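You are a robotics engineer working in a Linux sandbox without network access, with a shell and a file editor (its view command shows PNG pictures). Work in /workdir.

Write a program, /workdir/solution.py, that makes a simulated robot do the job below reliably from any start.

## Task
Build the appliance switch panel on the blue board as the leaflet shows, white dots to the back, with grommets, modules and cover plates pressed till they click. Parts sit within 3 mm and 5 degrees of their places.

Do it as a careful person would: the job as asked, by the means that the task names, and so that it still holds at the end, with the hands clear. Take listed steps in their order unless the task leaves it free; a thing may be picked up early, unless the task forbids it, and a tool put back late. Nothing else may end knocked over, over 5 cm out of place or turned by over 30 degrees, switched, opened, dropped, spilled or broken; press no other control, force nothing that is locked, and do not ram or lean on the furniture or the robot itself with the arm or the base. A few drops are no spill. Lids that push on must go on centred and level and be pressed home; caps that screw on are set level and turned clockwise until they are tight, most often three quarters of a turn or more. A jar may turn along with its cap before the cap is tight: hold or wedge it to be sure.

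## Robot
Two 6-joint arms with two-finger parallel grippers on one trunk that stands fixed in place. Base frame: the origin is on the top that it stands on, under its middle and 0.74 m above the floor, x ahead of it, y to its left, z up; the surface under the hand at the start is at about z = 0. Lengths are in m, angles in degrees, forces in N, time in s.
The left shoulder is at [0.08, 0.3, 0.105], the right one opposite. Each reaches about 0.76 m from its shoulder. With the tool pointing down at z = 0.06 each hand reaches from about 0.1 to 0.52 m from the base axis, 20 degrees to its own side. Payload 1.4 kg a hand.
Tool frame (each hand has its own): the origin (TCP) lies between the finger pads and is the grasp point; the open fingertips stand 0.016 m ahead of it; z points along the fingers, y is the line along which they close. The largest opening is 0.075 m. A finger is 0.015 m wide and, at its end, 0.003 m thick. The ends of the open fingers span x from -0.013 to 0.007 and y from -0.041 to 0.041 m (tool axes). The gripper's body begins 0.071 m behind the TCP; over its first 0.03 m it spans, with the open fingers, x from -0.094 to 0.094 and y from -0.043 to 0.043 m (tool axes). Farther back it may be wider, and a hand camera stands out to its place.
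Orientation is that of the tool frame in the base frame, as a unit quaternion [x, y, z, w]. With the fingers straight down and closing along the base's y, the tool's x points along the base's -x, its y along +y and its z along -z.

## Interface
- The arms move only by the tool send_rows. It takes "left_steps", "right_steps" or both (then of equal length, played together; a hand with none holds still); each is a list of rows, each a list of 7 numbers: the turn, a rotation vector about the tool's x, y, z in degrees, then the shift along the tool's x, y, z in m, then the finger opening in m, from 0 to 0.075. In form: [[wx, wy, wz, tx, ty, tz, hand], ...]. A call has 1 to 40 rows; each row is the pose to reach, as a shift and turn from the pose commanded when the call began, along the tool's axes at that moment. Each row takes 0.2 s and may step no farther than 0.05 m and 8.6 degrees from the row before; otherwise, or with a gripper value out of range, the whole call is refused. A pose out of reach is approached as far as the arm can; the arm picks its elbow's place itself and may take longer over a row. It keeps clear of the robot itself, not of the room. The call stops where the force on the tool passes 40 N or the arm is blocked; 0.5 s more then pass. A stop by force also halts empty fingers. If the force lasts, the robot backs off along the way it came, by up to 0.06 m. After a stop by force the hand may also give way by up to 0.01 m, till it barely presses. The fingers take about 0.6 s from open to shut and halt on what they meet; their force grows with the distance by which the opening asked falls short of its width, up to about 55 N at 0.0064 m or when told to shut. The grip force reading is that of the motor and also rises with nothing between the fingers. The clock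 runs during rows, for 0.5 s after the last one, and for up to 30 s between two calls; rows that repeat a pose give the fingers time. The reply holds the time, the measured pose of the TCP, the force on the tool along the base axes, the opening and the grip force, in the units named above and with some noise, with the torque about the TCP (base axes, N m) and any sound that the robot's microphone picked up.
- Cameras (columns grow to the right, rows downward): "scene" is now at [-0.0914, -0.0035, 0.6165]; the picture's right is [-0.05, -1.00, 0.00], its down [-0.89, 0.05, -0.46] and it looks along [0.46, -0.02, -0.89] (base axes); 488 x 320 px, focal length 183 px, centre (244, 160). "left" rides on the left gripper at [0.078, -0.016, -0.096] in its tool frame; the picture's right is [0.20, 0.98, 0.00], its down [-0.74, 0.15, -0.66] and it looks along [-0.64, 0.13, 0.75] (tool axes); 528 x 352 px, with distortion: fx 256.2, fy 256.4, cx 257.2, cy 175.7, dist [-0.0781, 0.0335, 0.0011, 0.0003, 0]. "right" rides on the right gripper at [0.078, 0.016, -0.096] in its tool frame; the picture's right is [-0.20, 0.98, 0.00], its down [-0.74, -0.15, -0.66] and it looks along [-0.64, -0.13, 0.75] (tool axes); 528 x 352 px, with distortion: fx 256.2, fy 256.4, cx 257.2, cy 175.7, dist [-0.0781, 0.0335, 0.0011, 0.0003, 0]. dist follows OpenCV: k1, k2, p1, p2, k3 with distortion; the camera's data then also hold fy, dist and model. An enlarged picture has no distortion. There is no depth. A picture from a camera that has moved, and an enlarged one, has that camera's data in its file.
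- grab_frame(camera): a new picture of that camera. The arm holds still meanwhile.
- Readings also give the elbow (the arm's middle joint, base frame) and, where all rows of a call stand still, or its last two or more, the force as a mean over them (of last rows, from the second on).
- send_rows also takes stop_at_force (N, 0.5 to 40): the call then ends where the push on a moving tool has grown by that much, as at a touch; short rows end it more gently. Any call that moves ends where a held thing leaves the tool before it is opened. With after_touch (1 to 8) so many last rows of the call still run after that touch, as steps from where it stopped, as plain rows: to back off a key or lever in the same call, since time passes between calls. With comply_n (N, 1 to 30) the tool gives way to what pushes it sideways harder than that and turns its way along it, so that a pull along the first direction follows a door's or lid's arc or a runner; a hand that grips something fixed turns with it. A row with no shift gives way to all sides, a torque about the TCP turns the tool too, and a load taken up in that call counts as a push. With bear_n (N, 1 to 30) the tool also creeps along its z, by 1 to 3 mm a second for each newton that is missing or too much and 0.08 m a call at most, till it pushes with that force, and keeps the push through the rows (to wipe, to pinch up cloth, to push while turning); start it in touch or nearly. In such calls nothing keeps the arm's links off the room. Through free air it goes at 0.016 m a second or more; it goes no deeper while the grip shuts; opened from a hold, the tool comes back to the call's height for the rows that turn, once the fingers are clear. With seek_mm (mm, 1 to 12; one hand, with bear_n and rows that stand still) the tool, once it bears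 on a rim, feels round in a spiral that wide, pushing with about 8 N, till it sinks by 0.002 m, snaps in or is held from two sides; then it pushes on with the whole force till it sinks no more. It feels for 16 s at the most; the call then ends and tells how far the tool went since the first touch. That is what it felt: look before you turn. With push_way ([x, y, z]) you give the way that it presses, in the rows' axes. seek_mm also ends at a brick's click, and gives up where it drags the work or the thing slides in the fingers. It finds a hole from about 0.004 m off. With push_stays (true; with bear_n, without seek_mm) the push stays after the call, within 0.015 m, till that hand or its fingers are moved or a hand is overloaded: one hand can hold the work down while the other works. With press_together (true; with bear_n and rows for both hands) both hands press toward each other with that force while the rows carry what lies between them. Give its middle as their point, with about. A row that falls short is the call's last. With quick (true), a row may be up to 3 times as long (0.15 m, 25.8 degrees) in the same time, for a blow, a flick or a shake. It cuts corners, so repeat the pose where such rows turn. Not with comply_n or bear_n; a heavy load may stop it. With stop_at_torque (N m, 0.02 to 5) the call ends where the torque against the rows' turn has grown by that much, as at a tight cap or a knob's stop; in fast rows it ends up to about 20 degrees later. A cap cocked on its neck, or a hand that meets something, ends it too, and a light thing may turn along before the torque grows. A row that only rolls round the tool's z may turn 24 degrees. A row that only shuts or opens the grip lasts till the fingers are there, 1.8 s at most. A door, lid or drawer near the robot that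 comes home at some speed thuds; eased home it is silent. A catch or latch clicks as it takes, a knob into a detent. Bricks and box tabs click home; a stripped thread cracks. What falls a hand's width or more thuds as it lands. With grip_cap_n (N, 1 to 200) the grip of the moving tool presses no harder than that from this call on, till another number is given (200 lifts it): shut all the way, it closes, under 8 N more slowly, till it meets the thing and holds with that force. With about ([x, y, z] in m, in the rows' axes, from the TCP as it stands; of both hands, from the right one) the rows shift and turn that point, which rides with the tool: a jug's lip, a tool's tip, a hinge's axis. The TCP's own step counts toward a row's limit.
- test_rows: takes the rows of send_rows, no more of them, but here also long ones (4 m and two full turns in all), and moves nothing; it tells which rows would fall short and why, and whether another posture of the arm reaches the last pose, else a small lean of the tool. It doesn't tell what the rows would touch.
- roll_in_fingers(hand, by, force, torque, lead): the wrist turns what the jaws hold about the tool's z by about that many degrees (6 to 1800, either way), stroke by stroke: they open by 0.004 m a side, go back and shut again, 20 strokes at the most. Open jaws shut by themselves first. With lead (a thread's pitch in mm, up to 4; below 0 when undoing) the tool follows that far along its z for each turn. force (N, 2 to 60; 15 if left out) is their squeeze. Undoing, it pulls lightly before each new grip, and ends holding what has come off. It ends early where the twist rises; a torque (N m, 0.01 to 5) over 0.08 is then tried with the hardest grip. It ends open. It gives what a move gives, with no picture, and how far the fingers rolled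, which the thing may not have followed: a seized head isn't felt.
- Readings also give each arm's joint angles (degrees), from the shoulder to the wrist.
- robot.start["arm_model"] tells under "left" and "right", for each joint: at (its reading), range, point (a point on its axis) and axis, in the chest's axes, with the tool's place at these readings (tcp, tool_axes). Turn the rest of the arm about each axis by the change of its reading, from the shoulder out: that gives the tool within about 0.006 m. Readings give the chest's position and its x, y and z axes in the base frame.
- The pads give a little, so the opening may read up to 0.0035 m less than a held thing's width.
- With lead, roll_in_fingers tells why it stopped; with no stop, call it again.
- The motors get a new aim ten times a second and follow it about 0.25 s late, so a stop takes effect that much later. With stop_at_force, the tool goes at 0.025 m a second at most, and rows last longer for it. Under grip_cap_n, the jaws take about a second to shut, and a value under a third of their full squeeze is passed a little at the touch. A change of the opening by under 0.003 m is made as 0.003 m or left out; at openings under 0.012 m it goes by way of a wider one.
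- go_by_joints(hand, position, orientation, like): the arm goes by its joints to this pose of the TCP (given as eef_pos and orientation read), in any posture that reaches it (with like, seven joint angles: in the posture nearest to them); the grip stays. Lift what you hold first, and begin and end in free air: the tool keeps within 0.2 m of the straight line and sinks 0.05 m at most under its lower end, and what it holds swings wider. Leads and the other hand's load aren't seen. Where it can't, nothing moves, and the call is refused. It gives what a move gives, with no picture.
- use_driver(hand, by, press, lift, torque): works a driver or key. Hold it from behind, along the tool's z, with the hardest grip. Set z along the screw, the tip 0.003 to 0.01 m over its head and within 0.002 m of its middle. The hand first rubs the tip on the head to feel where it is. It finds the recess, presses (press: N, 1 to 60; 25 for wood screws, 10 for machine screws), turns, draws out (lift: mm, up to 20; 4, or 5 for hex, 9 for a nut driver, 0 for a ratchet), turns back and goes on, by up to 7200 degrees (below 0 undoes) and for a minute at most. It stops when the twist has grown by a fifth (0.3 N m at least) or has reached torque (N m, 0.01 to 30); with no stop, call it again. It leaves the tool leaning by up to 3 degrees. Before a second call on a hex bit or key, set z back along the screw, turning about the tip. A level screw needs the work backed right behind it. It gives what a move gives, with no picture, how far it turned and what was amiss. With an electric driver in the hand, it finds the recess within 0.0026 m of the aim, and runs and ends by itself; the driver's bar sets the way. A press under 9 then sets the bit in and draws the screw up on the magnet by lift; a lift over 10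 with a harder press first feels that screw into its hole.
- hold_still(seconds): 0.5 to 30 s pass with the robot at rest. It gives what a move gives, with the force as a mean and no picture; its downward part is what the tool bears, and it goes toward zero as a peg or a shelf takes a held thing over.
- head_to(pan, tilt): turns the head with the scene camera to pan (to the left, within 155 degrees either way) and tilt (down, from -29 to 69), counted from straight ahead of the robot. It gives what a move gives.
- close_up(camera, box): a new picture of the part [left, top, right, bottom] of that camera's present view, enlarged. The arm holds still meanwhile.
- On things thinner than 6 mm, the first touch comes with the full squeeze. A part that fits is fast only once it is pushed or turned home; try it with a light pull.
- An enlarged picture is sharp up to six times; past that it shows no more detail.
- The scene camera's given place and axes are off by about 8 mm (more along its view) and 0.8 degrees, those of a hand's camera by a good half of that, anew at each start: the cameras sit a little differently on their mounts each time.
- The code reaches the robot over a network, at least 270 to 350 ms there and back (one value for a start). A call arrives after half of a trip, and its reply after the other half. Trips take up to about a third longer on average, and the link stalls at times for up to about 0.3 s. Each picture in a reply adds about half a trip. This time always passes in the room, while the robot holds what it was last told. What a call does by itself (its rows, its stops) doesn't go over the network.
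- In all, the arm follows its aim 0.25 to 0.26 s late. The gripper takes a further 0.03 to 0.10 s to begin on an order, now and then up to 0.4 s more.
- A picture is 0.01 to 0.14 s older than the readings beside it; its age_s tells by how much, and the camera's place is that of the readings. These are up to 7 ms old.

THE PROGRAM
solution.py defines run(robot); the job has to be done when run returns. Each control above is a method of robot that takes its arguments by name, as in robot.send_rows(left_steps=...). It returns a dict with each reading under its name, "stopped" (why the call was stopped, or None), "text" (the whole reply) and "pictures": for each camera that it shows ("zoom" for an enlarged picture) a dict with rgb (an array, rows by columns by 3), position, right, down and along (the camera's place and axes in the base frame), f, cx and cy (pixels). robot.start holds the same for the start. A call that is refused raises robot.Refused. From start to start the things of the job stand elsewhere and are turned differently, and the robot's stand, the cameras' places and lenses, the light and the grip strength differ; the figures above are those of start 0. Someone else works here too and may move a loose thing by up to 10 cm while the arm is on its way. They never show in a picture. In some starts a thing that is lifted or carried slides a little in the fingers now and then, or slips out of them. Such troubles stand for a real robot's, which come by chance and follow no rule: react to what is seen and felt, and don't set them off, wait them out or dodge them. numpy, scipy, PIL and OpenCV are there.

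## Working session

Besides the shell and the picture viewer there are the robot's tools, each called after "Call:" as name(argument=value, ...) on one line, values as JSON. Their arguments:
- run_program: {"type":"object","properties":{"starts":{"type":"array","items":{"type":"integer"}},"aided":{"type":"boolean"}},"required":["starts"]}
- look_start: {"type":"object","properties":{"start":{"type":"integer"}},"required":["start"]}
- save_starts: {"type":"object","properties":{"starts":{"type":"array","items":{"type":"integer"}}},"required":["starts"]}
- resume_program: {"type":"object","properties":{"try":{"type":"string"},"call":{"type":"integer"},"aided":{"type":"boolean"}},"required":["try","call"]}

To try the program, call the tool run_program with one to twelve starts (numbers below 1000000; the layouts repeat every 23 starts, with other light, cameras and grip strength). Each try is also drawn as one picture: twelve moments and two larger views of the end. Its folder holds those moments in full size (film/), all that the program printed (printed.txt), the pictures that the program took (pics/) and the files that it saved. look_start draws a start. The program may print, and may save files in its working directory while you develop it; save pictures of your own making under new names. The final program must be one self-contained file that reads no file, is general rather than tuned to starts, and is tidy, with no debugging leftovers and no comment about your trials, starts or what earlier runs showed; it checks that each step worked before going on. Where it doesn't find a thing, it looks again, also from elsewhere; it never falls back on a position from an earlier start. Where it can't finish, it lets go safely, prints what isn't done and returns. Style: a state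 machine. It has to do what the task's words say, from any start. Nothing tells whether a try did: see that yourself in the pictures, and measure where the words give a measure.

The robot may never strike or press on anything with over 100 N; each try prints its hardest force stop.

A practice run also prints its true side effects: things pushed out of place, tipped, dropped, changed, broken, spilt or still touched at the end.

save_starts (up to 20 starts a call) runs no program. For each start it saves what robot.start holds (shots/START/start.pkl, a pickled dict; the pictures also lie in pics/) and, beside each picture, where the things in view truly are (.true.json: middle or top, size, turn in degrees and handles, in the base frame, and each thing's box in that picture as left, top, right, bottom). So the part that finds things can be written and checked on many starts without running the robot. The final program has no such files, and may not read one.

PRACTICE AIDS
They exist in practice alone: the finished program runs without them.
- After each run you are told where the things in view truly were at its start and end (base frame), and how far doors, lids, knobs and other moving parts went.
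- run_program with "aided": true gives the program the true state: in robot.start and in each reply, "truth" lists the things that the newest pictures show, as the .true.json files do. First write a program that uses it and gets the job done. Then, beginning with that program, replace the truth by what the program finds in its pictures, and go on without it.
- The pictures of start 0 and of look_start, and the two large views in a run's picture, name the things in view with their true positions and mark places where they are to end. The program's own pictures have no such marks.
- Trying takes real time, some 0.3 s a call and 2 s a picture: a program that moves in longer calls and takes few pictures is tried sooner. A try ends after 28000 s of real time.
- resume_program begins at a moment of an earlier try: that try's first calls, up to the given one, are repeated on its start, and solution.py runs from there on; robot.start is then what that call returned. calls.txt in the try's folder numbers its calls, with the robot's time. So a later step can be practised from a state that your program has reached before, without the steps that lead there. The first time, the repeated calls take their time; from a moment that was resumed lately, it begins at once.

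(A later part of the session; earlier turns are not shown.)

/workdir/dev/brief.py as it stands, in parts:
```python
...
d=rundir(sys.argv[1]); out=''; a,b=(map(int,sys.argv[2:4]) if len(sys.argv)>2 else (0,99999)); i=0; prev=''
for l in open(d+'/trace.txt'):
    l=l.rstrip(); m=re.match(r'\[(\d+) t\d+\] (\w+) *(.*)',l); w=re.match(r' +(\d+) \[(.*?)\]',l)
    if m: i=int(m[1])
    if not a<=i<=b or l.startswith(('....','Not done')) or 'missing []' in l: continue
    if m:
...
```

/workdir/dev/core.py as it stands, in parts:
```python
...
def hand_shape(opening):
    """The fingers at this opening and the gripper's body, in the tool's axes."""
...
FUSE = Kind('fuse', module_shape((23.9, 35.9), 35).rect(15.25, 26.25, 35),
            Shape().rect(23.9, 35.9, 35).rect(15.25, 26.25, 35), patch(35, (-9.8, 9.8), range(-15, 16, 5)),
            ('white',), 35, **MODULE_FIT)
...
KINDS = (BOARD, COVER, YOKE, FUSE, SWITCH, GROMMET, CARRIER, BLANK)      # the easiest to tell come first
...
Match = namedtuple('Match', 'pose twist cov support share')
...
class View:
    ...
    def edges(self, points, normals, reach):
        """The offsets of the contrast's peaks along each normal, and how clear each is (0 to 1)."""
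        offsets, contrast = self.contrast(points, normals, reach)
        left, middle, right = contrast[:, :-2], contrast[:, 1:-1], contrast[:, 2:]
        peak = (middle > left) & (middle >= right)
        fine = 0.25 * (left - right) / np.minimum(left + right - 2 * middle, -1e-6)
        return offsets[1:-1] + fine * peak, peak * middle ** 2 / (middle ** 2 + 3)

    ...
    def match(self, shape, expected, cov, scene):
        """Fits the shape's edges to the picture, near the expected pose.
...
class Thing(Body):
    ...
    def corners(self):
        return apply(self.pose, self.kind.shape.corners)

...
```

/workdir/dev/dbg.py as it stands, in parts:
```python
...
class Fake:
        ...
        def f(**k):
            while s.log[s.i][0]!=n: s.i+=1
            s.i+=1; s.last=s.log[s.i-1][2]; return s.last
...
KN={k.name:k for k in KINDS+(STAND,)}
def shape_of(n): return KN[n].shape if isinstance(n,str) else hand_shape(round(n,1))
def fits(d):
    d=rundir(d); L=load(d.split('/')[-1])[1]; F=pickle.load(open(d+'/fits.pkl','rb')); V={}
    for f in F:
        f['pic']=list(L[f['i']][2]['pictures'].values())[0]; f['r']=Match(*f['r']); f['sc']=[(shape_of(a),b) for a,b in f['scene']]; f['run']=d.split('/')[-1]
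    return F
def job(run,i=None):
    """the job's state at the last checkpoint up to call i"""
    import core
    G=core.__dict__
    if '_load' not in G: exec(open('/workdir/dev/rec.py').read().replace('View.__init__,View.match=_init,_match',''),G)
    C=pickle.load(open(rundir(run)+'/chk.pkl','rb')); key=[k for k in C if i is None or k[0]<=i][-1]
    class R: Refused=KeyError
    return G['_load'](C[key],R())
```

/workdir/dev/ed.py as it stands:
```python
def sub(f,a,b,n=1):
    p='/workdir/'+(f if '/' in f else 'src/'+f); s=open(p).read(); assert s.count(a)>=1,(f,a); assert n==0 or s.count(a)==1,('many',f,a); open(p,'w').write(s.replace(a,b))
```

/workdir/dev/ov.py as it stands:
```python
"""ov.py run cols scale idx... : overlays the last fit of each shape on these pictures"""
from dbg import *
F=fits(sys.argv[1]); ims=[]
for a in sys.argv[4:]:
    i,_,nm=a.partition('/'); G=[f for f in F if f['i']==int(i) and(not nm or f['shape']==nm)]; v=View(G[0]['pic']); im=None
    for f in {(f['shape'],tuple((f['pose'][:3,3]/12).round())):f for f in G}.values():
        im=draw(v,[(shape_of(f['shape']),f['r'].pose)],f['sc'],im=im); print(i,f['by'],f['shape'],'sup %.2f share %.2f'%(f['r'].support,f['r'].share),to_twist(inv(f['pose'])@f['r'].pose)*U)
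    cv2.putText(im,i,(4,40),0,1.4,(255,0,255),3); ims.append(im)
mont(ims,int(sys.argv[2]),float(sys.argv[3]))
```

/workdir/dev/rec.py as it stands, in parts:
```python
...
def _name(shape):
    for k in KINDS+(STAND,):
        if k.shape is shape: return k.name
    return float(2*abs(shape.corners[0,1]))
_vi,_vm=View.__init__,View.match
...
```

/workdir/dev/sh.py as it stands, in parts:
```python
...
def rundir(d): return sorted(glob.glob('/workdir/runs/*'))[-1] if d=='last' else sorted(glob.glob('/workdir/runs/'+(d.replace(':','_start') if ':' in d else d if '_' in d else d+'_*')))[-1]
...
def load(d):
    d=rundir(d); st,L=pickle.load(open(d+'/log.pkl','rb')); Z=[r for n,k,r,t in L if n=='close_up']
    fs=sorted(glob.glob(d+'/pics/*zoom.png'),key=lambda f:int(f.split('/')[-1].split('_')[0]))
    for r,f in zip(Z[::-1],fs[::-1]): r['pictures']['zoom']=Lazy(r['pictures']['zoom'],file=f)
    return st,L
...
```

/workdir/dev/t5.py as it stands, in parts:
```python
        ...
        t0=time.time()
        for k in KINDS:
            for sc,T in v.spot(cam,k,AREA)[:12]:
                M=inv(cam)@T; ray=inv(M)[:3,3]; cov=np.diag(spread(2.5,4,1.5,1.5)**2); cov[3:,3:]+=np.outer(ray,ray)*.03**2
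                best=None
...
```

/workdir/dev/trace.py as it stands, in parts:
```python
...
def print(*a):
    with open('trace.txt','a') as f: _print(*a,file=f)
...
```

Call:
run_program(starts=[0,2,3,4,5,6,7,8,9,10,11,13])

```text
start 0: the program ran to its end; ended at 1865 s after 1240 calls; force stops 2, the hardest at 40 N; side effects: none; picture: runs/026_start0/film.png
truly, at the start (base frame, m): blue mounting board middle [0.323, -0.138, 0.033], turned -93.0 degrees; grid yoke middle [0.131, 0.005, 0.004], turned -109.0 degrees; grid yoke middle [0.287, 0.116, 0.004], turned -114.0 degrees; brown fuse carrier middle [0.158, -0.27, 0.011], turned -90.0 degrees; black fuse carrier middle [0.151, -0.201, 0.011], turned -94.0 degrees; red fuse carrier middle [0.227, -0.284, 0.011], turned -89.0 degrees; brass cover plate middle [0.406, 0.078, 0.008], turned -84.0 degrees; cable grommet middle [0.5, -0.19, 0.008], turned -88.0 degrees; brass cover plate middle [0.496, 0.121, 0.008], turned -90.0 degrees; red switch module middle [0.401, -0.344, 0.019], turned -95.0 degrees; green switch module middle [0.293, -0.283, 0.019], turned -110.0 degrees; blue switch module middle [0.475, -0.418, 0.019], turned -118.0 degrees; yellow switch module middle [0.286, -0.397, 0.019], turned -88.0 degrees; grey blank module middle [0.405, -0.278, 0.018], turned -84.0 degrees; white fuse module middle [0.336, -0.347, 0.018], turned -92.0 degrees; white fuse module middle [0.373, -0.428, 0.018], turned -101.0 degrees
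truly, at the end (base frame, m): blue mounting board middle [0.324, -0.139, 0.033], turned -93.0 degrees; brown fuse carrier middle [0.285, -0.123, 0.078], turned -92.0 degrees; black fuse carrier middle [0.283, -0.152, 0.078], turned -94.0 degrees; red fuse carrier middle [0.282, -0.18, 0.078], turned -93.0 degrees; brass cover plate middle [0.364, -0.141, 0.064], turned -93.0 degrees; brass cover plate middle [0.284, -0.138, 0.064], turned -93.0 degrees; red switch module middle [0.366, -0.099, 0.063], turned -93.0 degrees; green switch module middle [0.365, -0.127, 0.063], turned -93.0 degrees; blue switch module middle [0.364, -0.155, 0.063], turned -93.0 degrees; yellow switch module middle [0.362, -0.183, 0.063], turned -93.0 degrees; grey blank module middle [0.286, -0.096, 0.062], turned -93.0 degrees; white fuse module middle [0.285, -0.124, 0.062], turned -92.0 degrees; white fuse module middle [0.283, -0.179, 0.062], turned -93.0 degrees; white fuse module middle [0.284, -0.151, 0.062], turned -94.0 degrees; walnut parquet block middle [0.23, 0.3, 0.009], turned -90.0 degrees; black sample frame middle [0.326, 0.54, 0.018], turned -90.0 degrees
fitted 17 calls 1240

start 2: the program ran to its end; ended at 1253 s after 788 calls; force stops 0; side effects: none; picture: runs/026_start2/film.png
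truly, at the start (base frame, m): blue mounting board middle [0.323, -0.12, 0.033], turned -88.0 degrees; grid yoke middle [0.192, 0.08, 0.004], turned -91.0 degrees; grid yoke middle [0.28, 0.12, 0.004], turned -105.0 degrees; black fuse carrier middle [0.155, -0.261, 0.011], turned -54.0 degrees; red fuse carrier middle [0.179, -0.326, 0.011], turned -53.0 degrees; brass cover plate middle [0.399, 0.081, 0.008], turned -88.0 degrees; cable grommet middle [0.457, -0.274, 0.008], turned -94.0 degrees; brass cover plate middle [0.494, 0.122, 0.008], turned -97.0 degrees; red switch module middle [0.458, -0.333, 0.019], turned -83.0 degrees; green switch module middle [0.315, -0.267, 0.019], turned -113.0 degrees; blue switch module middle [0.408, -0.451, 0.019], turned -127.0 degrees; yellow switch module middle [0.312, -0.399, 0.019], turned -83.0 degrees; grey blank module middle [0.397, -0.268, 0.018], turned -90.0 degrees; white fuse module middle [0.305, -0.348, 0.018], turned -101.0 degrees; white fuse module middle [0.39, -0.345, 0.018], turned -82.0 degrees; white fuse module middle [0.323, -0.477, 0.018], turned -89.0 degrees
truly, at the end (base frame, m): blue mounting board middle [0.323, -0.121, 0.033], turned -88.0 degrees; brown fuse carrier middle [0.282, -0.108, 0.078], turned -89.0 degrees; black fuse carrier middle [0.284, -0.136, 0.078], turned -88.0 degrees; red fuse carrier middle [0.284, -0.164, 0.078], turned -87.0 degrees; brass cover plate middle [0.363, -0.119, 0.064], turned -88.0 degrees; brass cover plate middle [0.283, -0.122, 0.064], turned -88.0 degrees; red switch module middle [0.362, -0.077, 0.063], turned -88.0 degrees; green switch module middle [0.362, -0.105, 0.063], turned -87.0 degrees; blue switch module middle [0.363, -0.133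, 0.063], turned -88.0 degrees; yellow switch module middle [0.364, -0.161, 0.063], turned -88.0 degrees; grey blank module middle [0.282, -0.08, 0.062], turned -88.0 degrees; white fuse module middle [0.282, -0.108, 0.062], turned -88.0 degrees; white fuse module middle [0.284, -0.164, 0.062], turned -87.0 degrees; white fuse module middle [0.283, -0.136, 0.062], turned -88.0 degrees; walnut parquet block middle [0.23, 0.3, 0.009], turned -90.0 degrees; walnut parquet block middle [0.3, 0.3, 0.009], turned -90.0 degrees
fitted 17 calls 788

start 3: the program ran to its end; ended at 1399 s after 825 calls; force stops 0; side effects: none; picture: runs/026_start3/film.png
truly, at the start (base frame, m): blue mounting board middle [0.339, -0.136, 0.033], turned -88.0 degrees; grid yoke middle [0.104, -0.018, 0.004], turned -108.0 degrees; grid yoke middle [0.264, 0.082, 0.004], turned -86.0 degrees; black fuse carrier middle [0.175, -0.161, 0.011], turned -104.0 degrees; red fuse carrier middle [0.217, -0.317, 0.011], turned -113.0 degrees; brass cover plate middle [0.398, 0.078, 0.008], turned -86.0 degrees; cable grommet middle [0.404, -0.278, 0.008], turned -113.0 degrees; brass cover plate middle [0.488, 0.093, 0.008], turned -85.0 degrees; red switch module middle [0.477, -0.339, 0.019], turned -65.0 degrees; green switch module middle [0.322, -0.271, 0.019], turned -96.0 degrees; blue switch module middle [0.501, -0.414, 0.019], turned -61.0 degrees; yellow switch module middle [0.319, -0.392, 0.019], turned -114.0 degrees; grey blank module middle [0.391, -0.325, 0.018], turned -88.0 degrees; white fuse module middle [0.298, -0.321, 0.018], turned -75.0 degrees; white fuse module middle [0.406, -0.377, 0.018], turned -109.0 degrees; white fuse module middle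 [0.335, -0.442, 0.018], turned -89.0 degrees
truly, at the end (base frame, m): blue mounting board middle [0.369, -0.142, 0.033], turned -85.0 degrees; grid yoke middle [0.408, -0.138, 0.06], turned -85.0 degrees; grid yoke middle [0.328, -0.145, 0.06], turned -85.0 degrees; brown fuse carrier middle [0.328, -0.131, 0.078], turned -85.0 degrees; black fuse carrier middle [0.33, -0.159, 0.078], turned -86.0 degrees; red fuse carrier middle [0.333, -0.187, 0.078], turned -83.0 degrees; brass cover plate middle [0.408, -0.138, 0.064], turned -84.0 degrees; brass cover plate middle [0.329, -0.145, 0.064], turned -84.0 degrees; red switch module middle [0.405, -0.096, 0.063], turned -84.0 degrees; green switch module middle [0.407, -0.124, 0.063], turned -84.0 degrees; blue switch module middle [0.41, -0.152, 0.063], turned -84.0 degrees; yellow switch module middle [0.412, -0.18, 0.063], turned -83.0 degrees; grey blank module middle [0.325, -0.104, 0.062], turned -84.0 degrees; white fuse module middle [0.327, -0.131, 0.062], turned -85.0 degrees; white fuse module middle [0.333, -0.187, 0.062], turned -83.0 degrees; white fuse module middle [0.33, -0.159, 0.062], turned -85.0 degrees
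fitted 17 calls 825

start 4: the program ran to its end; ended at 836 s after 518 calls; force stops 0; side effects: none; picture: runs/026_start4/film.png
truly, at the start (base frame, m): blue mounting board middle [0.362, -0.135, 0.033], turned -89.0 degrees; grid yoke middle [0.173, -0.013, 0.004], turned -126.0 degrees; grid yoke middle [0.308, 0.063, 0.004], turned -76.0 degrees; black fuse carrier middle [0.114, -0.177, 0.011], turned -93.0 degrees; red fuse carrier middle [0.172, -0.343, 0.011], turned -126.0 degrees; cable grommet middle [0.24, -0.445, 0.008], turned -113.0 degrees; brass cover plate middle [0.405, 0.1, 0.008], turned -97.0 degrees; cable grommet middle [0.474, -0.297, 0.008], turned -105.0 degrees; brass cover plate middle [0.49, 0.075, 0.008], turned -90.0 degrees; red switch module middle [0.413, -0.342, 0.019], turned -110.0 degrees; green switch module middle [0.194, -0.212, 0.019], turned -91.0 degrees; blue switch module middle [0.479, -0.443, 0.019], turned -73.0 degrees; yellow switch module middle [0.324, -0.391, 0.019], turned -95.0 degrees; grey blank module middle [0.386, -0.277, 0.018], turned -85.0 degrees; white fuse module middle [0.315, -0.336, 0.018], turned -61.0 degrees; white fuse module middle [0.4, -0.419, 0.018], turned -96.0 degrees
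truly, at the end (base frame, m): blue mounting board middle [0.362, -0.135, 0.033], turned -89.0 degrees; grid yoke middle [0.402, -0.107, 0.06], turned -88.0 degrees; grid yoke middle [0.322, -0.136, 0.06], turned -89.0 degrees; black fuse carrier middle [0.114, -0.177, 0.011], turned -93.0 degrees; red fuse carrier middle [0.172, -0.343, 0.011], turned -126.0 degrees; brass cover plate middle [0.405, 0.1, 0.008], turned -97.0 degrees; brass cover plate middle [0.49, 0.075, 0.008], turned -90.0 degrees; red switch module middle [0.402, -0.093, 0.063], turned -88.0 degrees; green switch module middle [0.402, -0.121, 0.063], turned -88.0 degrees; blue switch module middle [0.402, -0.149, 0.063], turned -89.0 degrees; yellow switch module middle [0.455, -0.285, 0.019], turned -89.0 degrees; grey blank module middle [0.386, -0.277, 0.018], turned -85.0 degrees; white fuse module middle [0.315, -0.336, 0.018], turned -61.0 degrees; white fuse module middle [0.4, -0.419, 0.018], turned -96.0 degrees; white fuse module middle [0.328, -0.451, 0.018], turned -106.0 degrees; walnut parquet block middle [0.23, 0.3, 0.009], turned -90.0 degrees
fitted 7 calls 518

start 5: the program ran to its end; ended at 1576 s after 998 calls; force stops 0; side effects: none; picture: runs/026_start5/film.png
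truly, at the start (base frame, m): blue mounting board middle [0.359, -0.126, 0.033], turned -89.0 degrees; grid yoke middle [0.135, 0.02, 0.004], turned -92.0 degrees; grid yoke middle [0.263, 0.066, 0.004], turned -89.0 degrees; black fuse carrier middle [0.142, -0.175, 0.011], turned -86.0 degrees; red fuse carrier middle [0.243, -0.334, 0.011], turned -118.0 degrees; cable grommet middle [0.125, -0.442, 0.008], turned -82.0 degrees; brass cover plate middle [0.396, 0.08, 0.008], turned -81.0 degrees; cable grommet middle [0.454, -0.292, 0.008], turned -62.0 degrees; brass cover plate middle [0.518, 0.082, 0.008], turned -109.0 degrees; red switch module middle [0.375, -0.338, 0.019], turned -108.0 degrees; green switch module middle [0.302, -0.269, 0.019], turned -102.0 degrees; blue switch module middle [0.291, -0.501, 0.019], turned -71.0 degrees; yellow switch module middle [0.29, -0.395, 0.019], turned -75.0 degrees; grey blank module middle [0.395, -0.276, 0.018], turned -82.0 degrees; white fuse module middle [0.311, -0.317, 0.018], turned -95.0 degrees; white fuse module middle [0.386, -0.421, 0.018], turned -109.0 degrees
truly, at the end (base frame, m): blue mounting board middle [0.359, -0.126, 0.033], turned -89.0 degrees; grid yoke middle [0.399, -0.125, 0.06], turned -88.0 degrees; grid yoke middle [0.319, -0.127, 0.06], turned -88.0 degrees; brown fuse carrier middle [0.319, -0.113, 0.078], turned -87.0 degrees; black fuse carrier middle [0.319, -0.141, 0.078], turned -87.0 degrees; red fuse carrier middle [0.321, -0.169, 0.078], turned -88.0 degrees; brass cover plate middle [0.401, -0.33, 0.008], turned -90.0 degrees; brass cover plate middle [0.518, 0.082, 0.008], turned -109.0 degrees; red switch module middle [0.398, -0.083, 0.063], turned -87.0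 degrees; green switch module middle [0.399, -0.111, 0.063], turned -87.0 degrees; blue switch module middle [0.399, -0.139, 0.063], turned -88.0 degrees; yellow switch module middle [0.4, -0.167, 0.063], turned -88.0 degrees; grey blank module middle [0.318, -0.085, 0.062], turned -88.0 degrees; white fuse module middle [0.319, -0.113, 0.062], turned -88.0 degrees; white fuse module middle [0.32, -0.169, 0.062], turned -88.0 degrees; white fuse module middle [0.32, -0.141, 0.062], turned -88.0 degrees
fitted 15 calls 998

start 6: the program ran to its end; ended at 1385 s after 822 calls; force stops 0; side effects: none; picture: runs/026_start6/film.png
truly, at the start (base frame, m): blue mounting board middle [0.35, -0.135, 0.033], turned -98.0 degrees; grid yoke middle [0.132, -0.037, 0.004], turned -92.0 degrees; grid yoke middle [0.251, 0.099, 0.004], turned -75.0 degrees; black fuse carrier middle [0.148, -0.177, 0.011], turned -105.0 degrees; red fuse carrier middle [0.235, -0.285, 0.011], turned -115.0 degrees; cable grommet middle [0.204, -0.355, 0.008], turned -117.0 degrees; brass cover plate middle [0.392, 0.122, 0.008], turned -95.0 degrees; cable grommet middle [0.504, -0.255, 0.008], turned -102.0 degrees; brass cover plate middle [0.478, 0.117, 0.008], turned -93.0 degrees; red switch module middle [0.431, -0.339, 0.019], turned -81.0 degrees; green switch module middle [0.315, -0.296, 0.019], turned -93.0 degrees; blue switch module middle [0.478, -0.446, 0.019], turned -65.0 degrees; yellow switch module middle [0.306, -0.408, 0.019], turned -85.0 degrees; grey blank module middle [0.404, -0.292, 0.018], turned -87.0 degrees; white fuse module middle [0.305, -0.35, 0.018], turned -102.0 degrees; white fuse module middle [0.388, -0.432, 0.018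], turned -100.0 degrees
truly, at the end (base frame, m): blue mounting board middle [0.217, -0.403, 0.045], turned 74.0 degrees; grid yoke middle [0.182, -0.393, 0.076], turned 73.0 degrees; grid yoke middle [0.258, -0.415, 0.067], turned 74.0 degrees; black fuse carrier middle [0.148, -0.177, 0.011], turned -105.0 degrees; brass cover plate middle [0.392, 0.122, 0.008], turned -95.0 degrees; brass cover plate middle [0.478, 0.117, 0.008], turned -93.0 degrees; red switch module middle [0.17, -0.433, 0.078], turned 74.0 degrees; green switch module middle [0.178, -0.407, 0.079], turned 73.0 degrees; blue switch module middle [0.186, -0.38, 0.079], turned 74.0 degrees; yellow switch module middle [0.194, -0.353, 0.079], turned 74.0 degrees; grey blank module middle [0.246, -0.456, 0.069], turned 74.0 degrees; white fuse module middle [0.254, -0.429, 0.069], turned 73.0 degrees; white fuse module middle [0.262, -0.402, 0.069], turned 73.0 degrees; white fuse module middle [0.27, -0.375, 0.069], turned 74.0 degrees; walnut parquet block middle [0.23, 0.3, 0.009], turned -90.0 degrees; black sample frame middle [0.326, 0.54, 0.018], turned -90.0 degrees
fitted 12 calls 822

start 7: the program ran to its end; ended at 1646 s after 1023 calls; force stops 0; side effects: none; picture: runs/026_start7/film.png
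truly, at the start (base frame, m): blue mounting board middle [0.321, -0.143, 0.033], turned -96.0 degrees; grid yoke middle [0.187, 0.059, 0.004], turned -80.0 degrees; grid yoke middle [0.276, 0.114, 0.004], turned -95.0 degrees; brown fuse carrier middle [0.315, -0.441, 0.011], turned -83.0 degrees; black fuse carrier middle [0.126, -0.19, 0.011], turned -98.0 degrees; red fuse carrier middle [0.235, -0.341, 0.011], turned -90.0 degrees; brass cover plate middle [0.402, 0.061, 0.008], turned -92.0 degrees; cable grommet middle [0.502, -0.27, 0.008], turned -107.0 degrees; brass cover plate middle [0.484, 0.085, 0.008], turned -87.0 degrees; red switch module middle [0.422, -0.328, 0.019], turned -91.0 degrees; green switch module middle [0.309, -0.285, 0.019], turned -90.0 degrees; blue switch module middle [0.484, -0.363, 0.019], turned -88.0 degrees; yellow switch module middle [0.308, -0.398, 0.019], turned -93.0 degrees; grey blank module middle [0.481, -0.208, 0.018], turned -61.0 degrees; white fuse module middle [0.294, -0.34, 0.018], turned -65.0 degrees; white fuse module middle [0.41, -0.38, 0.018], turned -119.0 degrees
truly, at the end (base frame, m): blue mounting board middle [0.322, -0.143, 0.033], turned -96.0 degrees; brown fuse carrier middle [0.284, -0.124, 0.078], turned -95.0 degrees; black fuse carrier middle [0.281, -0.153, 0.078], turned -96.0 degrees; red fuse carrier middle [0.278, -0.18, 0.078], turned -95.0 degrees; brass cover plate middle [0.362, -0.147, 0.064], turned -96.0 degrees; brass cover plate middle [0.282, -0.139, 0.064], turned -96.0 degrees; red switch module middle [0.366, -0.105, 0.063], turned -96.0 degrees; green switch module middle [0.363, -0.133, 0.063], turned -96.0 degrees; blue switch module middle [0.36, -0.161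, 0.063], turned -96.0 degrees; yellow switch module middle [0.357, -0.189, 0.063], turned -96.0 degrees; grey blank module middle [0.286, -0.097, 0.062], turned -95.0 degrees; white fuse module middle [0.281, -0.153, 0.062], turned -95.0 degrees; white fuse module middle [0.278, -0.181, 0.062], turned -96.0 degrees; white fuse module middle [0.284, -0.125, 0.062], turned -96.0 degrees; walnut parquet block middle [0.23, 0.3, 0.009], turned -90.0 degrees; walnut parquet block middle [0.3, 0.3, 0.009], turned -90.0 degrees
fitted 17 calls 1023

start 8: the program ran to its end; ended at 707 s after 442 calls; force stops 0; side effects: none; picture: runs/026_start8/film.png
truly, at the start (base frame, m): blue mounting board middle [0.328, -0.128, 0.033], turned -95.0 degrees; grid yoke middle [0.148, 0.075, 0.004], turned -61.0 degrees; grid yoke middle [0.294, 0.106, 0.004], turned -111.0 degrees; black fuse carrier middle [0.138, -0.239, 0.011], turned -105.0 degrees; cable grommet middle [0.29, -0.492, 0.008], turned -107.0 degrees; brass cover plate middle [0.396, 0.081, 0.008], turned -90.0 degrees; cable grommet middle [0.473, -0.27, 0.008], turned -87.0 degrees; brass cover plate middle [0.49, 0.075, 0.008], turned -90.0 degrees; red switch module middle [0.386, -0.331, 0.019], turned -94.0 degrees; green switch module middle [0.307, -0.28, 0.019], turned -78.0 degrees; blue switch module middle [0.477, -0.441, 0.019], turned -87.0 degrees; yellow switch module middle [0.307, -0.404, 0.019], turned -84.0 degrees; grey blank module middle [0.387, -0.279, 0.018], turned -89.0 degrees; white fuse module middle [0.303, -0.351, 0.018], turned -86.0 degrees; white fuse module middle [0.496, -0.338, 0.018], turned -76.0 degrees; white fuse module middle [0.396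, -0.496, 0.018], turned -120.0 degrees
truly, at the end (base frame, m): blue mounting board middle [0.328, -0.128, 0.033], turned -95.0 degrees; grid yoke middle [0.371, -0.104, 0.06], turned -95.0 degrees; grid yoke middle [0.289, -0.123, 0.06], turned -95.0 degrees; black fuse carrier middle [0.138, -0.239, 0.011], turned -105.0 degrees; red fuse carrier middle [0.141, -0.31, 0.011], turned -88.0 degrees; brass cover plate middle [0.396, 0.081, 0.008], turned -90.0 degrees; brass cover plate middle [0.49, 0.075, 0.008], turned -90.0 degrees; red switch module middle [0.372, -0.09, 0.063], turned -95.0 degrees; green switch module middle [0.369, -0.117, 0.063], turned -94.0 degrees; blue switch module middle [0.367, -0.145, 0.063], turned -96.0 degrees; yellow switch module middle [0.303, -0.267, 0.019], turned -90.0 degrees; grey blank module middle [0.387, -0.279, 0.018], turned -89.0 degrees; white fuse module middle [0.303, -0.351, 0.018], turned -86.0 degrees; white fuse module middle [0.496, -0.338, 0.018], turned -76.0 degrees; white fuse module middle [0.396, -0.496, 0.018], turned -120.0 degrees; walnut parquet block middle [0.23, 0.3, 0.009], turned -90.0 degrees
fitted 7 calls 442

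start 9: the program ran to its end; ended at 673 s after 341 calls; force stops 0; side effects: none; picture: runs/026_start9/film.png
truly, at the start (base frame, m): blue mounting board middle [0.284, -0.142, 0.033], turned -85.0 degrees; grid yoke middle [0.171, 0.079, 0.004], turned -108.0 degrees; grid yoke middle [0.281, 0.106, 0.004], turned -93.0 degrees; black fuse carrier middle [0.24, -0.283, 0.011], turned -85.0 degrees; cable grommet middle [0.192, -0.487, 0.008], turned -92.0 degrees; brass cover plate middle [0.406, 0.1, 0.008], turned -97.0 degrees; cable grommet middle [0.433, -0.15, 0.008], turned -90.0 degrees; brass cover plate middle [0.537, 0.079, 0.008], turned -92.0 degrees; red switch module middle [0.419, -0.334, 0.019], turned -73.0 degrees; green switch module middle [0.445, -0.196, 0.019], turned -101.0 degrees; blue switch module middle [0.334, -0.504, 0.019], turned -85.0 degrees; yellow switch module middle [0.318, -0.4, 0.019], turned -95.0 degrees; grey blank module middle [0.379, -0.284, 0.018], turned -89.0 degrees; white fuse module middle [0.305, -0.323, 0.018], turned -93.0 degrees; white fuse module middle [0.399, -0.415, 0.018], turned -96.0 degrees; white fuse module middle [0.29, -0.445, 0.018], turned -87.0 degrees
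truly, at the end (base frame, m): blue mounting board middle [0.284, -0.142, 0.033], turned -85.0 degrees; grid yoke middle [0.171, 0.079, 0.004], turned -108.0 degrees; grid yoke middle [0.281, 0.106, 0.004], turned -93.0 degrees; brown fuse carrier middle [0.171, -0.354, 0.011], turned -98.0 degrees; black fuse carrier middle [0.24, -0.283, 0.011], turned -85.0 degrees; red fuse carrier middle [0.264, -0.396, 0.011], turned -103.0 degrees; cable grommet middle [0.153, -0.654, 0.008], turned -102.0 degrees; brass cover plate middle [0.406, 0.1, 0.008], turned -97.0 degrees; cable grommet middle [0.324, -0.138, 0.026], turned -27.0 degrees; brass cover plate middle [0.537, 0.079, 0.008], turned -92.0 degrees; red switch module middle [0.419, -0.334, 0.019], turned -73.0 degrees; green switch module middle [0.445, -0.196, 0.019], turned -101.0 degrees; blue switch module middle [0.334, -0.504, 0.019], turned -85.0 degrees; yellow switch module middle [0.318, -0.4, 0.019], turned -95.0 degrees; grey blank module middle [0.379, -0.284, 0.018], turned -89.0 degrees; white fuse module middle [0.305, -0.323, 0.018], turned -93.0 degrees
fitted 1 calls 341

start 10: the program ran to its end; ended at 1657 s after 1096 calls; force stops 0; side effects: none; picture: runs/026_start10/film.png
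truly, at the start (base frame, m): blue mounting board middle [0.342, -0.149, 0.033], turned -90.0 degrees; grid yoke middle [0.18, 0.044, 0.004], turned -71.0 degrees; grid yoke middle [0.278, 0.116, 0.004], turned -84.0 degrees; black fuse carrier middle [0.174, -0.207, 0.011], turned -108.0 degrees; red fuse carrier middle [0.153, -0.276, 0.011], turned -65.0 degrees; cable grommet middle [0.125, -0.442, 0.008], turned -94.0 degrees; brass cover plate middle [0.395, 0.102, 0.008], turned -85.0 degrees; cable grommet middle [0.492, -0.266, 0.008], turned -92.0 degrees; brass cover plate middle [0.487, 0.056, 0.008], turned -97.0 degrees; red switch module middle [0.408, -0.338, 0.019], turned -74.0 degrees; green switch module middle [0.319, -0.294, 0.019], turned -79.0 degrees; blue switch module middle [0.483, -0.379, 0.019], turned -126.0 degrees; yellow switch module middle [0.313, -0.396, 0.019], turned -69.0 degrees; grey blank module middle [0.402, -0.28, 0.018], turned -91.0 degrees; white fuse module middle [0.291, -0.346, 0.018], turned -86.0 degrees; white fuse module middle [0.388, -0.414, 0.018], turned -111.0 degrees
truly, at the end (base frame, m): blue mounting board middle [0.343, -0.148, 0.033], turned -90.0 degrees; brown fuse carrier middle [0.303, -0.134, 0.078], turned -90.0 degrees; black fuse carrier middle [0.303, -0.162, 0.078], turned -90.0 degrees; red fuse carrier middle [0.303, -0.19, 0.078], turned -89.0 degrees; brass cover plate middle [0.383, -0.148, 0.064], turned -90.0 degrees; brass cover plate middle [0.303, -0.148, 0.064], turned -90.0 degrees; red switch module middle [0.383, -0.106, 0.063], turned -90.0 degrees; green switch module middle [0.383, -0.134, 0.063], turned -90.0 degrees; blue switch module middle [0.383, -0.162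, 0.063], turned -91.0 degrees; yellow switch module middle [0.383, -0.19, 0.063], turned -91.0 degrees; grey blank module middle [0.303, -0.106, 0.062], turned -90.0 degrees; white fuse module middle [0.303, -0.134, 0.062], turned -90.0 degrees; white fuse module middle [0.303, -0.19, 0.062], turned -90.0 degrees; white fuse module middle [0.303, -0.162, 0.062], turned -90.0 degrees; walnut parquet block middle [0.23, 0.3, 0.009], turned -90.0 degrees; black sample frame middle [0.326, 0.54, 0.018], turned -90.0 degrees
fitted 17 calls 1096

start 11: the program ran to its end; ended at 1272 s after 757 calls; force stops 0; side effects: none; picture: runs/026_start11/film.png
truly, at the start (base frame, m): blue mounting board middle [0.313, -0.134, 0.033], turned -96.0 degrees; grid yoke middle [0.137, 0.044, 0.004], turned -78.0 degrees; grid yoke middle [0.273, 0.084, 0.004], turned -78.0 degrees; black fuse carrier middle [0.148, -0.224, 0.011], turned -65.0 degrees; red fuse carrier middle [0.258, -0.338, 0.011], turned -75.0 degrees; cable grommet middle [0.16, -0.471, 0.008], turned -110.0 degrees; brass cover plate middle [0.393, 0.082, 0.008], turned -99.0 degrees; cable grommet middle [0.415, -0.29, 0.008], turned -121.0 degrees; brass cover plate middle [0.487, 0.021, 0.008], turned -88.0 degrees; red switch module middle [0.418, -0.348, 0.019], turned -84.0 degrees; green switch module middle [0.312, -0.285, 0.019], turned -80.0 degrees; blue switch module middle [0.44, -0.465, 0.019], turned -92.0 degrees; yellow switch module middle [0.303, -0.404, 0.019], turned -91.0 degrees; grey blank module middle [0.498, -0.21, 0.018], turned -72.0 degrees; white fuse module middle [0.314, -0.355, 0.018], turned -95.0 degrees; white fuse module middle [0.374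, -0.422, 0.018], turned -86.0 degrees
truly, at the end (base frame, m): blue mounting board middle [0.313, -0.134, 0.033], turned -96.0 degrees; brown fuse carrier middle [0.274, -0.116, 0.078], turned -96.0 degrees; black fuse carrier middle [0.271, -0.144, 0.078], turned -96.0 degrees; red fuse carrier middle [0.268, -0.172, 0.078], turned -95.0 degrees; brass cover plate middle [0.352, -0.138, 0.064], turned -96.0 degrees; brass cover plate middle [0.273, -0.13, 0.064], turned -97.0 degrees; red switch module middle [0.357, -0.097, 0.063], turned -95.0 degrees; green switch module middle [0.354, -0.124, 0.063], turned -95.0 degrees; blue switch module middle [0.351, -0.152, 0.063], turned -96.0 degrees; yellow switch module middle [0.348, -0.18, 0.063], turned -96.0 degrees; grey blank module middle [0.277, -0.088, 0.062], turned -95.0 degrees; white fuse module middle [0.274, -0.116, 0.062], turned -96.0 degrees; white fuse module middle [0.268, -0.171, 0.062], turned -95.0 degrees; white fuse module middle [0.271, -0.144, 0.062], turned -96.0 degrees; walnut parquet block middle [0.23, 0.3, 0.009], turned -90.0 degrees; black sample frame middle [0.326, 0.54, 0.018], turned -90.0 degrees
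fitted 17 calls 757

start 13: the program ran to its end; ended at 1314 s after 792 calls; force stops 0; side effects: none; picture: runs/026_start13/film.png
truly, at the start (base frame, m): blue mounting board middle [0.317, -0.135, 0.033], turned -90.0 degrees; grid yoke middle [0.209, 0.1, 0.004], turned -98.0 degrees; grid yoke middle [0.31, 0.103, 0.004], turned -89.0 degrees; black fuse carrier middle [0.107, -0.158, 0.011], turned -100.0 degrees; cable grommet middle [0.136, -0.431, 0.008], turned -73.0 degrees; brass cover plate middle [0.388, 0.074, 0.008], turned -94.0 degrees; cable grommet middle [0.463, -0.283, 0.008], turned -107.0 degrees; brass cover plate middle [0.563, 0.065, 0.008], turned -103.0 degrees; red switch module middle [0.444, -0.36, 0.019], turned -86.0 degrees; green switch module middle [0.288, -0.276, 0.019], turned -88.0 degrees; yellow switch module middle [0.309, -0.401, 0.019], turned -88.0 degrees; grey blank module middle [0.38, -0.278, 0.018], turned -96.0 degrees; white fuse module middle [0.368, -0.333, 0.018], turned -85.0 degrees; white fuse module middle [0.371, -0.411, 0.018], turned -117.0 degrees; white fuse module middle [0.306, -0.333, 0.018], turned -69.0 degrees; oak parquet block middle [0.37, 0.3, 0.009], turned -90.0 degrees
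truly, at the end (base frame, m): blue mounting board middle [0.316, -0.136, 0.033], turned -90.0 degrees; brown fuse carrier middle [0.276, -0.122, 0.078], turned -90.0 degrees; black fuse carrier middle [0.276, -0.15, 0.078], turned -90.0 degrees; red fuse carrier middle [0.276, -0.177, 0.078], turned -90.0 degrees; brass cover plate middle [0.356, -0.136, 0.064], turned -90.0 degrees; brass cover plate middle [0.276, -0.135, 0.064], turned -90.0 degrees; red switch module middle [0.357, -0.094, 0.063], turned -90.0 degrees; green switch module middle [0.357, -0.122, 0.063], turned -89.0 degrees; blue switch module middle [0.356, -0.15, 0.063], turned -89.0 degrees; yellow switch module middle [0.356, -0.178, 0.063], turned -89.0 degrees; grey blank module middle [0.277, -0.093, 0.062], turned -90.0 degrees; white fuse module middle [0.276, -0.149, 0.062], turned -90.0 degrees; white fuse module middle [0.276, -0.177, 0.062], turned -90.0 degrees; white fuse module middle [0.277, -0.121, 0.062], turned -90.0 degrees; walnut parquet block middle [0.23, 0.3, 0.009], turned -90.0 degrees; black sample frame middle [0.326, 0.54, 0.018], turned -90.0 degrees
fitted 17 calls 792
```

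```bash
cd /workdir/dev; for s in 4 8 9; do echo "== $s"; python3 brief.py 026:$s | cut -c1-520 | head -12; done
```

```text
== 4
 0:pre 2:sea
55 black grommet at [ 229. -452. 0.] c(o24 x0.5 z-1.2 r0) 67:ali.... 81:ins (-0.3 0.2 1.1) SNAP F29
98 black grommet at [ 467. -309. -0.] c(o25 x0.0 z-0.5 r1) 111:ali... 118:ins (-0.0 -0.2 1.2) SNAP F18
133 steel yoke at [157. -40. -0.] c(o49 x1.0 z-0.8 r1) 147:ali... 151:ins (0.9 -1.1 1.0) F4 (0.3 -0.4 -0.4)
161 steel yoke at [311. 55. 0.] c(o49 x0.5 z-0.4 r1) 179:ali..... 189:ins (-0.6 -0.1 0.1) F4 (-0.4 -0.1 -0.1)
200 red switch at [ 406. -354. 0.] c(o35 x0.6 z0.5 r0) 213:ali... 221:ins (-0.5 0.0 1.3) <>> 241 stopped in row 6 (right hand): the arm was blocked> <PRESS: the red switch does not click> 243:rec 244:sea c(o35 x0.0 z0.0 r0) 246:ali... 257:ins (-0.7 1.1 -0.0) SNAP F32
279 green switch at [ 191. -218. 0.] c(o35 x-0.1 z0.0 r0) 294:ali.... 305:ins (0.3 0.7 0.9) SNAP F22
323 blue switch at [ 469. -458. 0.] side 180 c(o35 x-0.2 z1.1 r1) 337:ali.... 348:ins (0.3 -0.3 0.8) SNAP F21
362 yellow switch at [ 316. -401. -0.] c(o35 x1.2 z0.9 r0) 379:ali... 387:ins (0.9 -0.4 19.9) <INSERT: the yellow switch has jammed> 396:rec 397:sea c(o35 x0.0 z0.0 r0) 399:ali... 406:ins (1.2 -0.2 19.9) <INSERT: the yellow switch has jammed> 413:rec 414:sea c(o35 x0.0 z0.0 r0) 416:ali... 426:ins (-0.5 -0.5 19.8) <INSERT: the yellow switch has jammed> 434:rec 435:sea c(o35 x0.0 z0.0 r0) 437:ali.... 452:ins (1.1 -1.0 19.6) <INSERT: the yellow switch has jammed> 459:rec 460:sea c(o35 x0.0 z0.0 r0) 462:ali... 469:ins 
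== 8
 0:pre 2:sea
61 black grommet at [ 287. -495. 0.] c(o25 x-0.2 z-0.4 r0) 74:ali... 79:ins (-0.2 0.3 0.7) SNAP F21
93 black grommet at [ 470. -276. -0.] c(o26 x0.8 z0.5 r0) 113:ali..... 126:ins (-0.4 0.4 0.8) SNAP F18
141 steel yoke at [161. 48. -0.] c(o49 x0.3 z-0.4 r0) 162:ali... 170:ins (-0.0 0.2 0.2) F5 (-0.3 0.2 -0.2)
181 steel yoke at [294. 103. -0.] lean 6 c(o49 x0.4 z-0.6 r0) 195:ali.... 208:ins (0.1 0.5 0.2) F4 (0.0 0.2 0.0)
219 red switch at [ 383. -336. 0.] c(o35 x1.1 z0.2 r0) 235:ali... 240:ins (0.2 0.3 1.4) SNAP F27
259 green switch at [ 304. -283. -0.] c(o39 x1.2 z-0.7 r2) 274:ali... 279:ins (0.3 0.4 1.0) SNAP F15
293 blue switch at [ 473. -445. 0.] c(o35 x0.2 z1.1 r0) 312:ali... 319:ins (-0.2 -0.7 2.1) SNAP F19
334 yellow switch at [ 305. -407. 0.] c(o35 x-0.4 z0.2 r1) 350:ali... 355:ins (-0.7 0.2 20.1) <INSERT: the yellow switch has jammed> 361:rec 362:sea c(o35 x0.0 z0.0 r0) 364:ali... 369:ins (0.7 0.4 20.2) <INSERT: the yellow switch has jammed> 375:rec 376:sea c(o35 x0.0 z0.0 r0) 378:ali... 383:ins (-1.1 -0.2 20.2) <INSERT: the yellow switch has jammed> 390:rec 391:sea c(o35 x0.0 z0.0 r0) 393:ali... 399:ins (-0.1 -1.9 20.2) <INSERT: the yellow switch has jammed> 404:rec 405:sea c(o35 x0.0 z0.0 r0) 407:ali... 412:ins (
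== 9
 0:pre 2:sea <missing ['brass cover']>
54 black grommet at [ 179. -491. 0.] c(o26 x-0.7 z-0.3 r0) 68:ali..... 82:ins (1.0 1.8 6.3) <INSERT: the black grommet has jammed> 87:rec 88:sea <>> 109 heard: thud | stopped in row 26 (right hand): the held thing left the tool> <SEARCH: the arm was stopped on its way (stopped in row 26 (right hand): the held thing left the tool)> 110:rec <RECOVER: the black grommet has slipped out> 111:sea <missing ['black grommet', 'brass cover']>
137 black grommet at [ 424. -156. -0.] side 29 c(o25 x-1.2 z0.2 r0) 151:ali... 161:ins (0.4 -0.2 1.5) SNAP F14 <CHOOSE: no black grommet is in reach> 174:rec 175:sea <missing ['black grommet', 'brass cover']> <CHOOSE: no black grommet is in reach> 203:rec 204:sea <missing ['black grommet', 'brass cover']> <CHOOSE: no black grommet is in reach> 230:rec 231:sea <missing ['black grommet', 'brass cover']> <CHOOSE: no black grommet is in reach> 258:rec 259:sea <missing ['black grommet', 'brass cover']> <CHOOSE: no black
```

```bash
cd /workdir/dev && export OMP_NUM_THREADS=1; cat > pw.py <<'E'
"""pw.py run a b: the watch lines of a trace"""
import sys,re
from sh import rundir
a,b=map(int,sys.argv[2:4]); i=0
for l in open(rundir(sys.argv[1])+'/trace.txt'):
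    m=re.match(r'[\[ >]*(\d+)',l)
    if m: i=int(m[1])
    if a<=i<=b and 'missing []' not in l: print(re.sub(r' +',' ',l.rstrip())[:150])
E
python3 pw.py 026:4 133 160; python3 pw.py 026:8 141 180; grep -n "ins\b" /dev/null; python3 - <<'E'
from dbg import *
from sh import mont
ims=[]
for run,idx in(('026:4',(146,147,150,160)),('026:8',(161,162,169,180))):
    F=fits(run); st,L=load(rundir(run).split('/')[-1]); print(sorted({f['i'] for f in F if 130<f['i']<182}))
E
```

```text
[133 t213] approach steel yoke at [157. -40. -0.] side 0 lean 0
[141 t223] grasp
[145 t229] carry open 49.3 in hand [ 0.61 -0.17 0.08 1.02 -0.3 -0.8 ]
[147 t236] align
 147 [ 0.5 0.58 0.32 -1.37 1.57 24.71] F [0.3 0.9 0.3] [0.79 0.54]
 148 [ 0.61 0.65 0.34 -1.32 1.56 24.63] F [0.3 0.9 0.3] [0.8 0.55]
 150 [ 0.35 0.29 0.27 -0.05 -0.03 14.16] F [2.5 1.7 0.4] [0.82 0.51]
[151 t239] insert
 155 [ 0.06 -0.08 0.3 0.9 -1.06 0.98] F [-1.2 -0.6 1.3] [0.81 0.53]
[156 t247] press
[158 t252] release F [4]
[160 t255] check
 160 [ 0.03 -0.39 -0.02 0.29 -0.36 -0.42] F [-0.5 0.3 -1.1] [0.59 0.54]
[141 t216] approach steel yoke at [161. 48. -0.] side 0 lean 0
[156 t238] grasp
[160 t243] carry open 49.4 in hand [ 0.39 0. -0.04 0.3 -0.29 -0.4 ]
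[162 t250] align
 162 [ 0.51 0.53 0.62 -1.36 0.79 22.45] F [ 1.1 0.7 -0.6] [0.83 0.6 ]
 163 [ 0.58 0.46 0.59 -1.35 0.75 22.41] F [ 1.1 0.7 -0.6] [0.83 0.6 ]
 169 [ 0.02 -0.18 0.16 0.37 -0.46 13.95] F [-0.4 -0.3 -1.4] [0.83 0.57]
[170 t259] insert
 175 [ 0.2 0.16 0. -0.01 0.23 0.2 ] F [ 0.2 -1.1 1.4] [0.85 0.61]
[176 t269] press
[178 t273] release F [5]
[180 t277] check
 180 [ 0.12 0.05 -0.35 -0.28 0.16 -0.18] F [-0.3 -0.4 -1.1] [0.71 0.63]
[135, 137, 140, 144, 147, 148, 150, 155, 160, 163, 166, 169, 176, 179, 180]
[143, 145, 153, 159, 162, 163, 169, 175, 180]
```

```bash
cd /workdir/dev && export OMP_NUM_THREADS=1; python3 - <<'E'
from ed import sub
sub('dev/rec.py','''    return float(2*abs(shape.corners[0,1]))''','''    for k in KINDS:
        if len(shape.corners)>=len(k.shape.corners) and np.allclose(shape.corners[:len(k.shape.corners)],k.shape.corners) and np.allclose(shape.edges[:len(k.shape.edges)],k.shape.edges): return k.name
    return float(2*abs(shape.corners[0,1]))''')
sub('dev/dbg.py','''def shape_of(n): return KN[n].shape if isinstance(n,str) else hand_shape(round(n,1))''','''def shape_of(n): return KN[n].shape if isinstance(n,str) else hand_shape(round(n,1))
def guess_name(f):
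    n=f['shape']
    if isinstance(n,str) or 'calibrate' in f['by']: return n
    return {220:'board',50:'yoke',59:'cover',34.6:'module',0:'grommet',24.5:'carrier',297:'leaflet'}.get(round(n,1),n)
KN['module']=FUSE''')
sub('dev/dbg.py',"f['r']=Match(*f['r']);","f['r']=Match(*f['r']); f['shape']=guess_name(f);")
E
python3 ov.py 026:4 3 0.8 135 137 140 144 147 160
```

```text
135 fit<track yoke sup 0.51 share 0.92 [-0.5   0.04  0.23  0.62  0.32  0.58]
137 fit<track yoke sup 0.52 share 0.94 [-0.16 -0.3  -0.09 -0.23  0.19  0.18]
140 fit<track yoke sup 0.51 share 0.97 [-0.33  0.2   0.08 -0.2   0.09  0.07]
144 fit<track yoke sup 0.51 share 0.94 [-0.39  0.08 -0.39 -1.21  0.12  0.05]
147 fit<track board sup 0.79 share 0.33 [ 0.19 -0.34 -0.2   1.59  0.7  -0.07]
147 fit<track yoke sup 0.57 share 0.93 [-0.42 -0.07 -0.06  0.95 -0.08  1.13]
160 fit<track board sup 0.59 share 0.59 [-0.44  0.32  0.01  0.4  -0.34  0.84]
160 fit<track yoke sup 0.54 share 0.96 [ 2.24  0.8   0.13 -0.02  0.53 -1.16]
```

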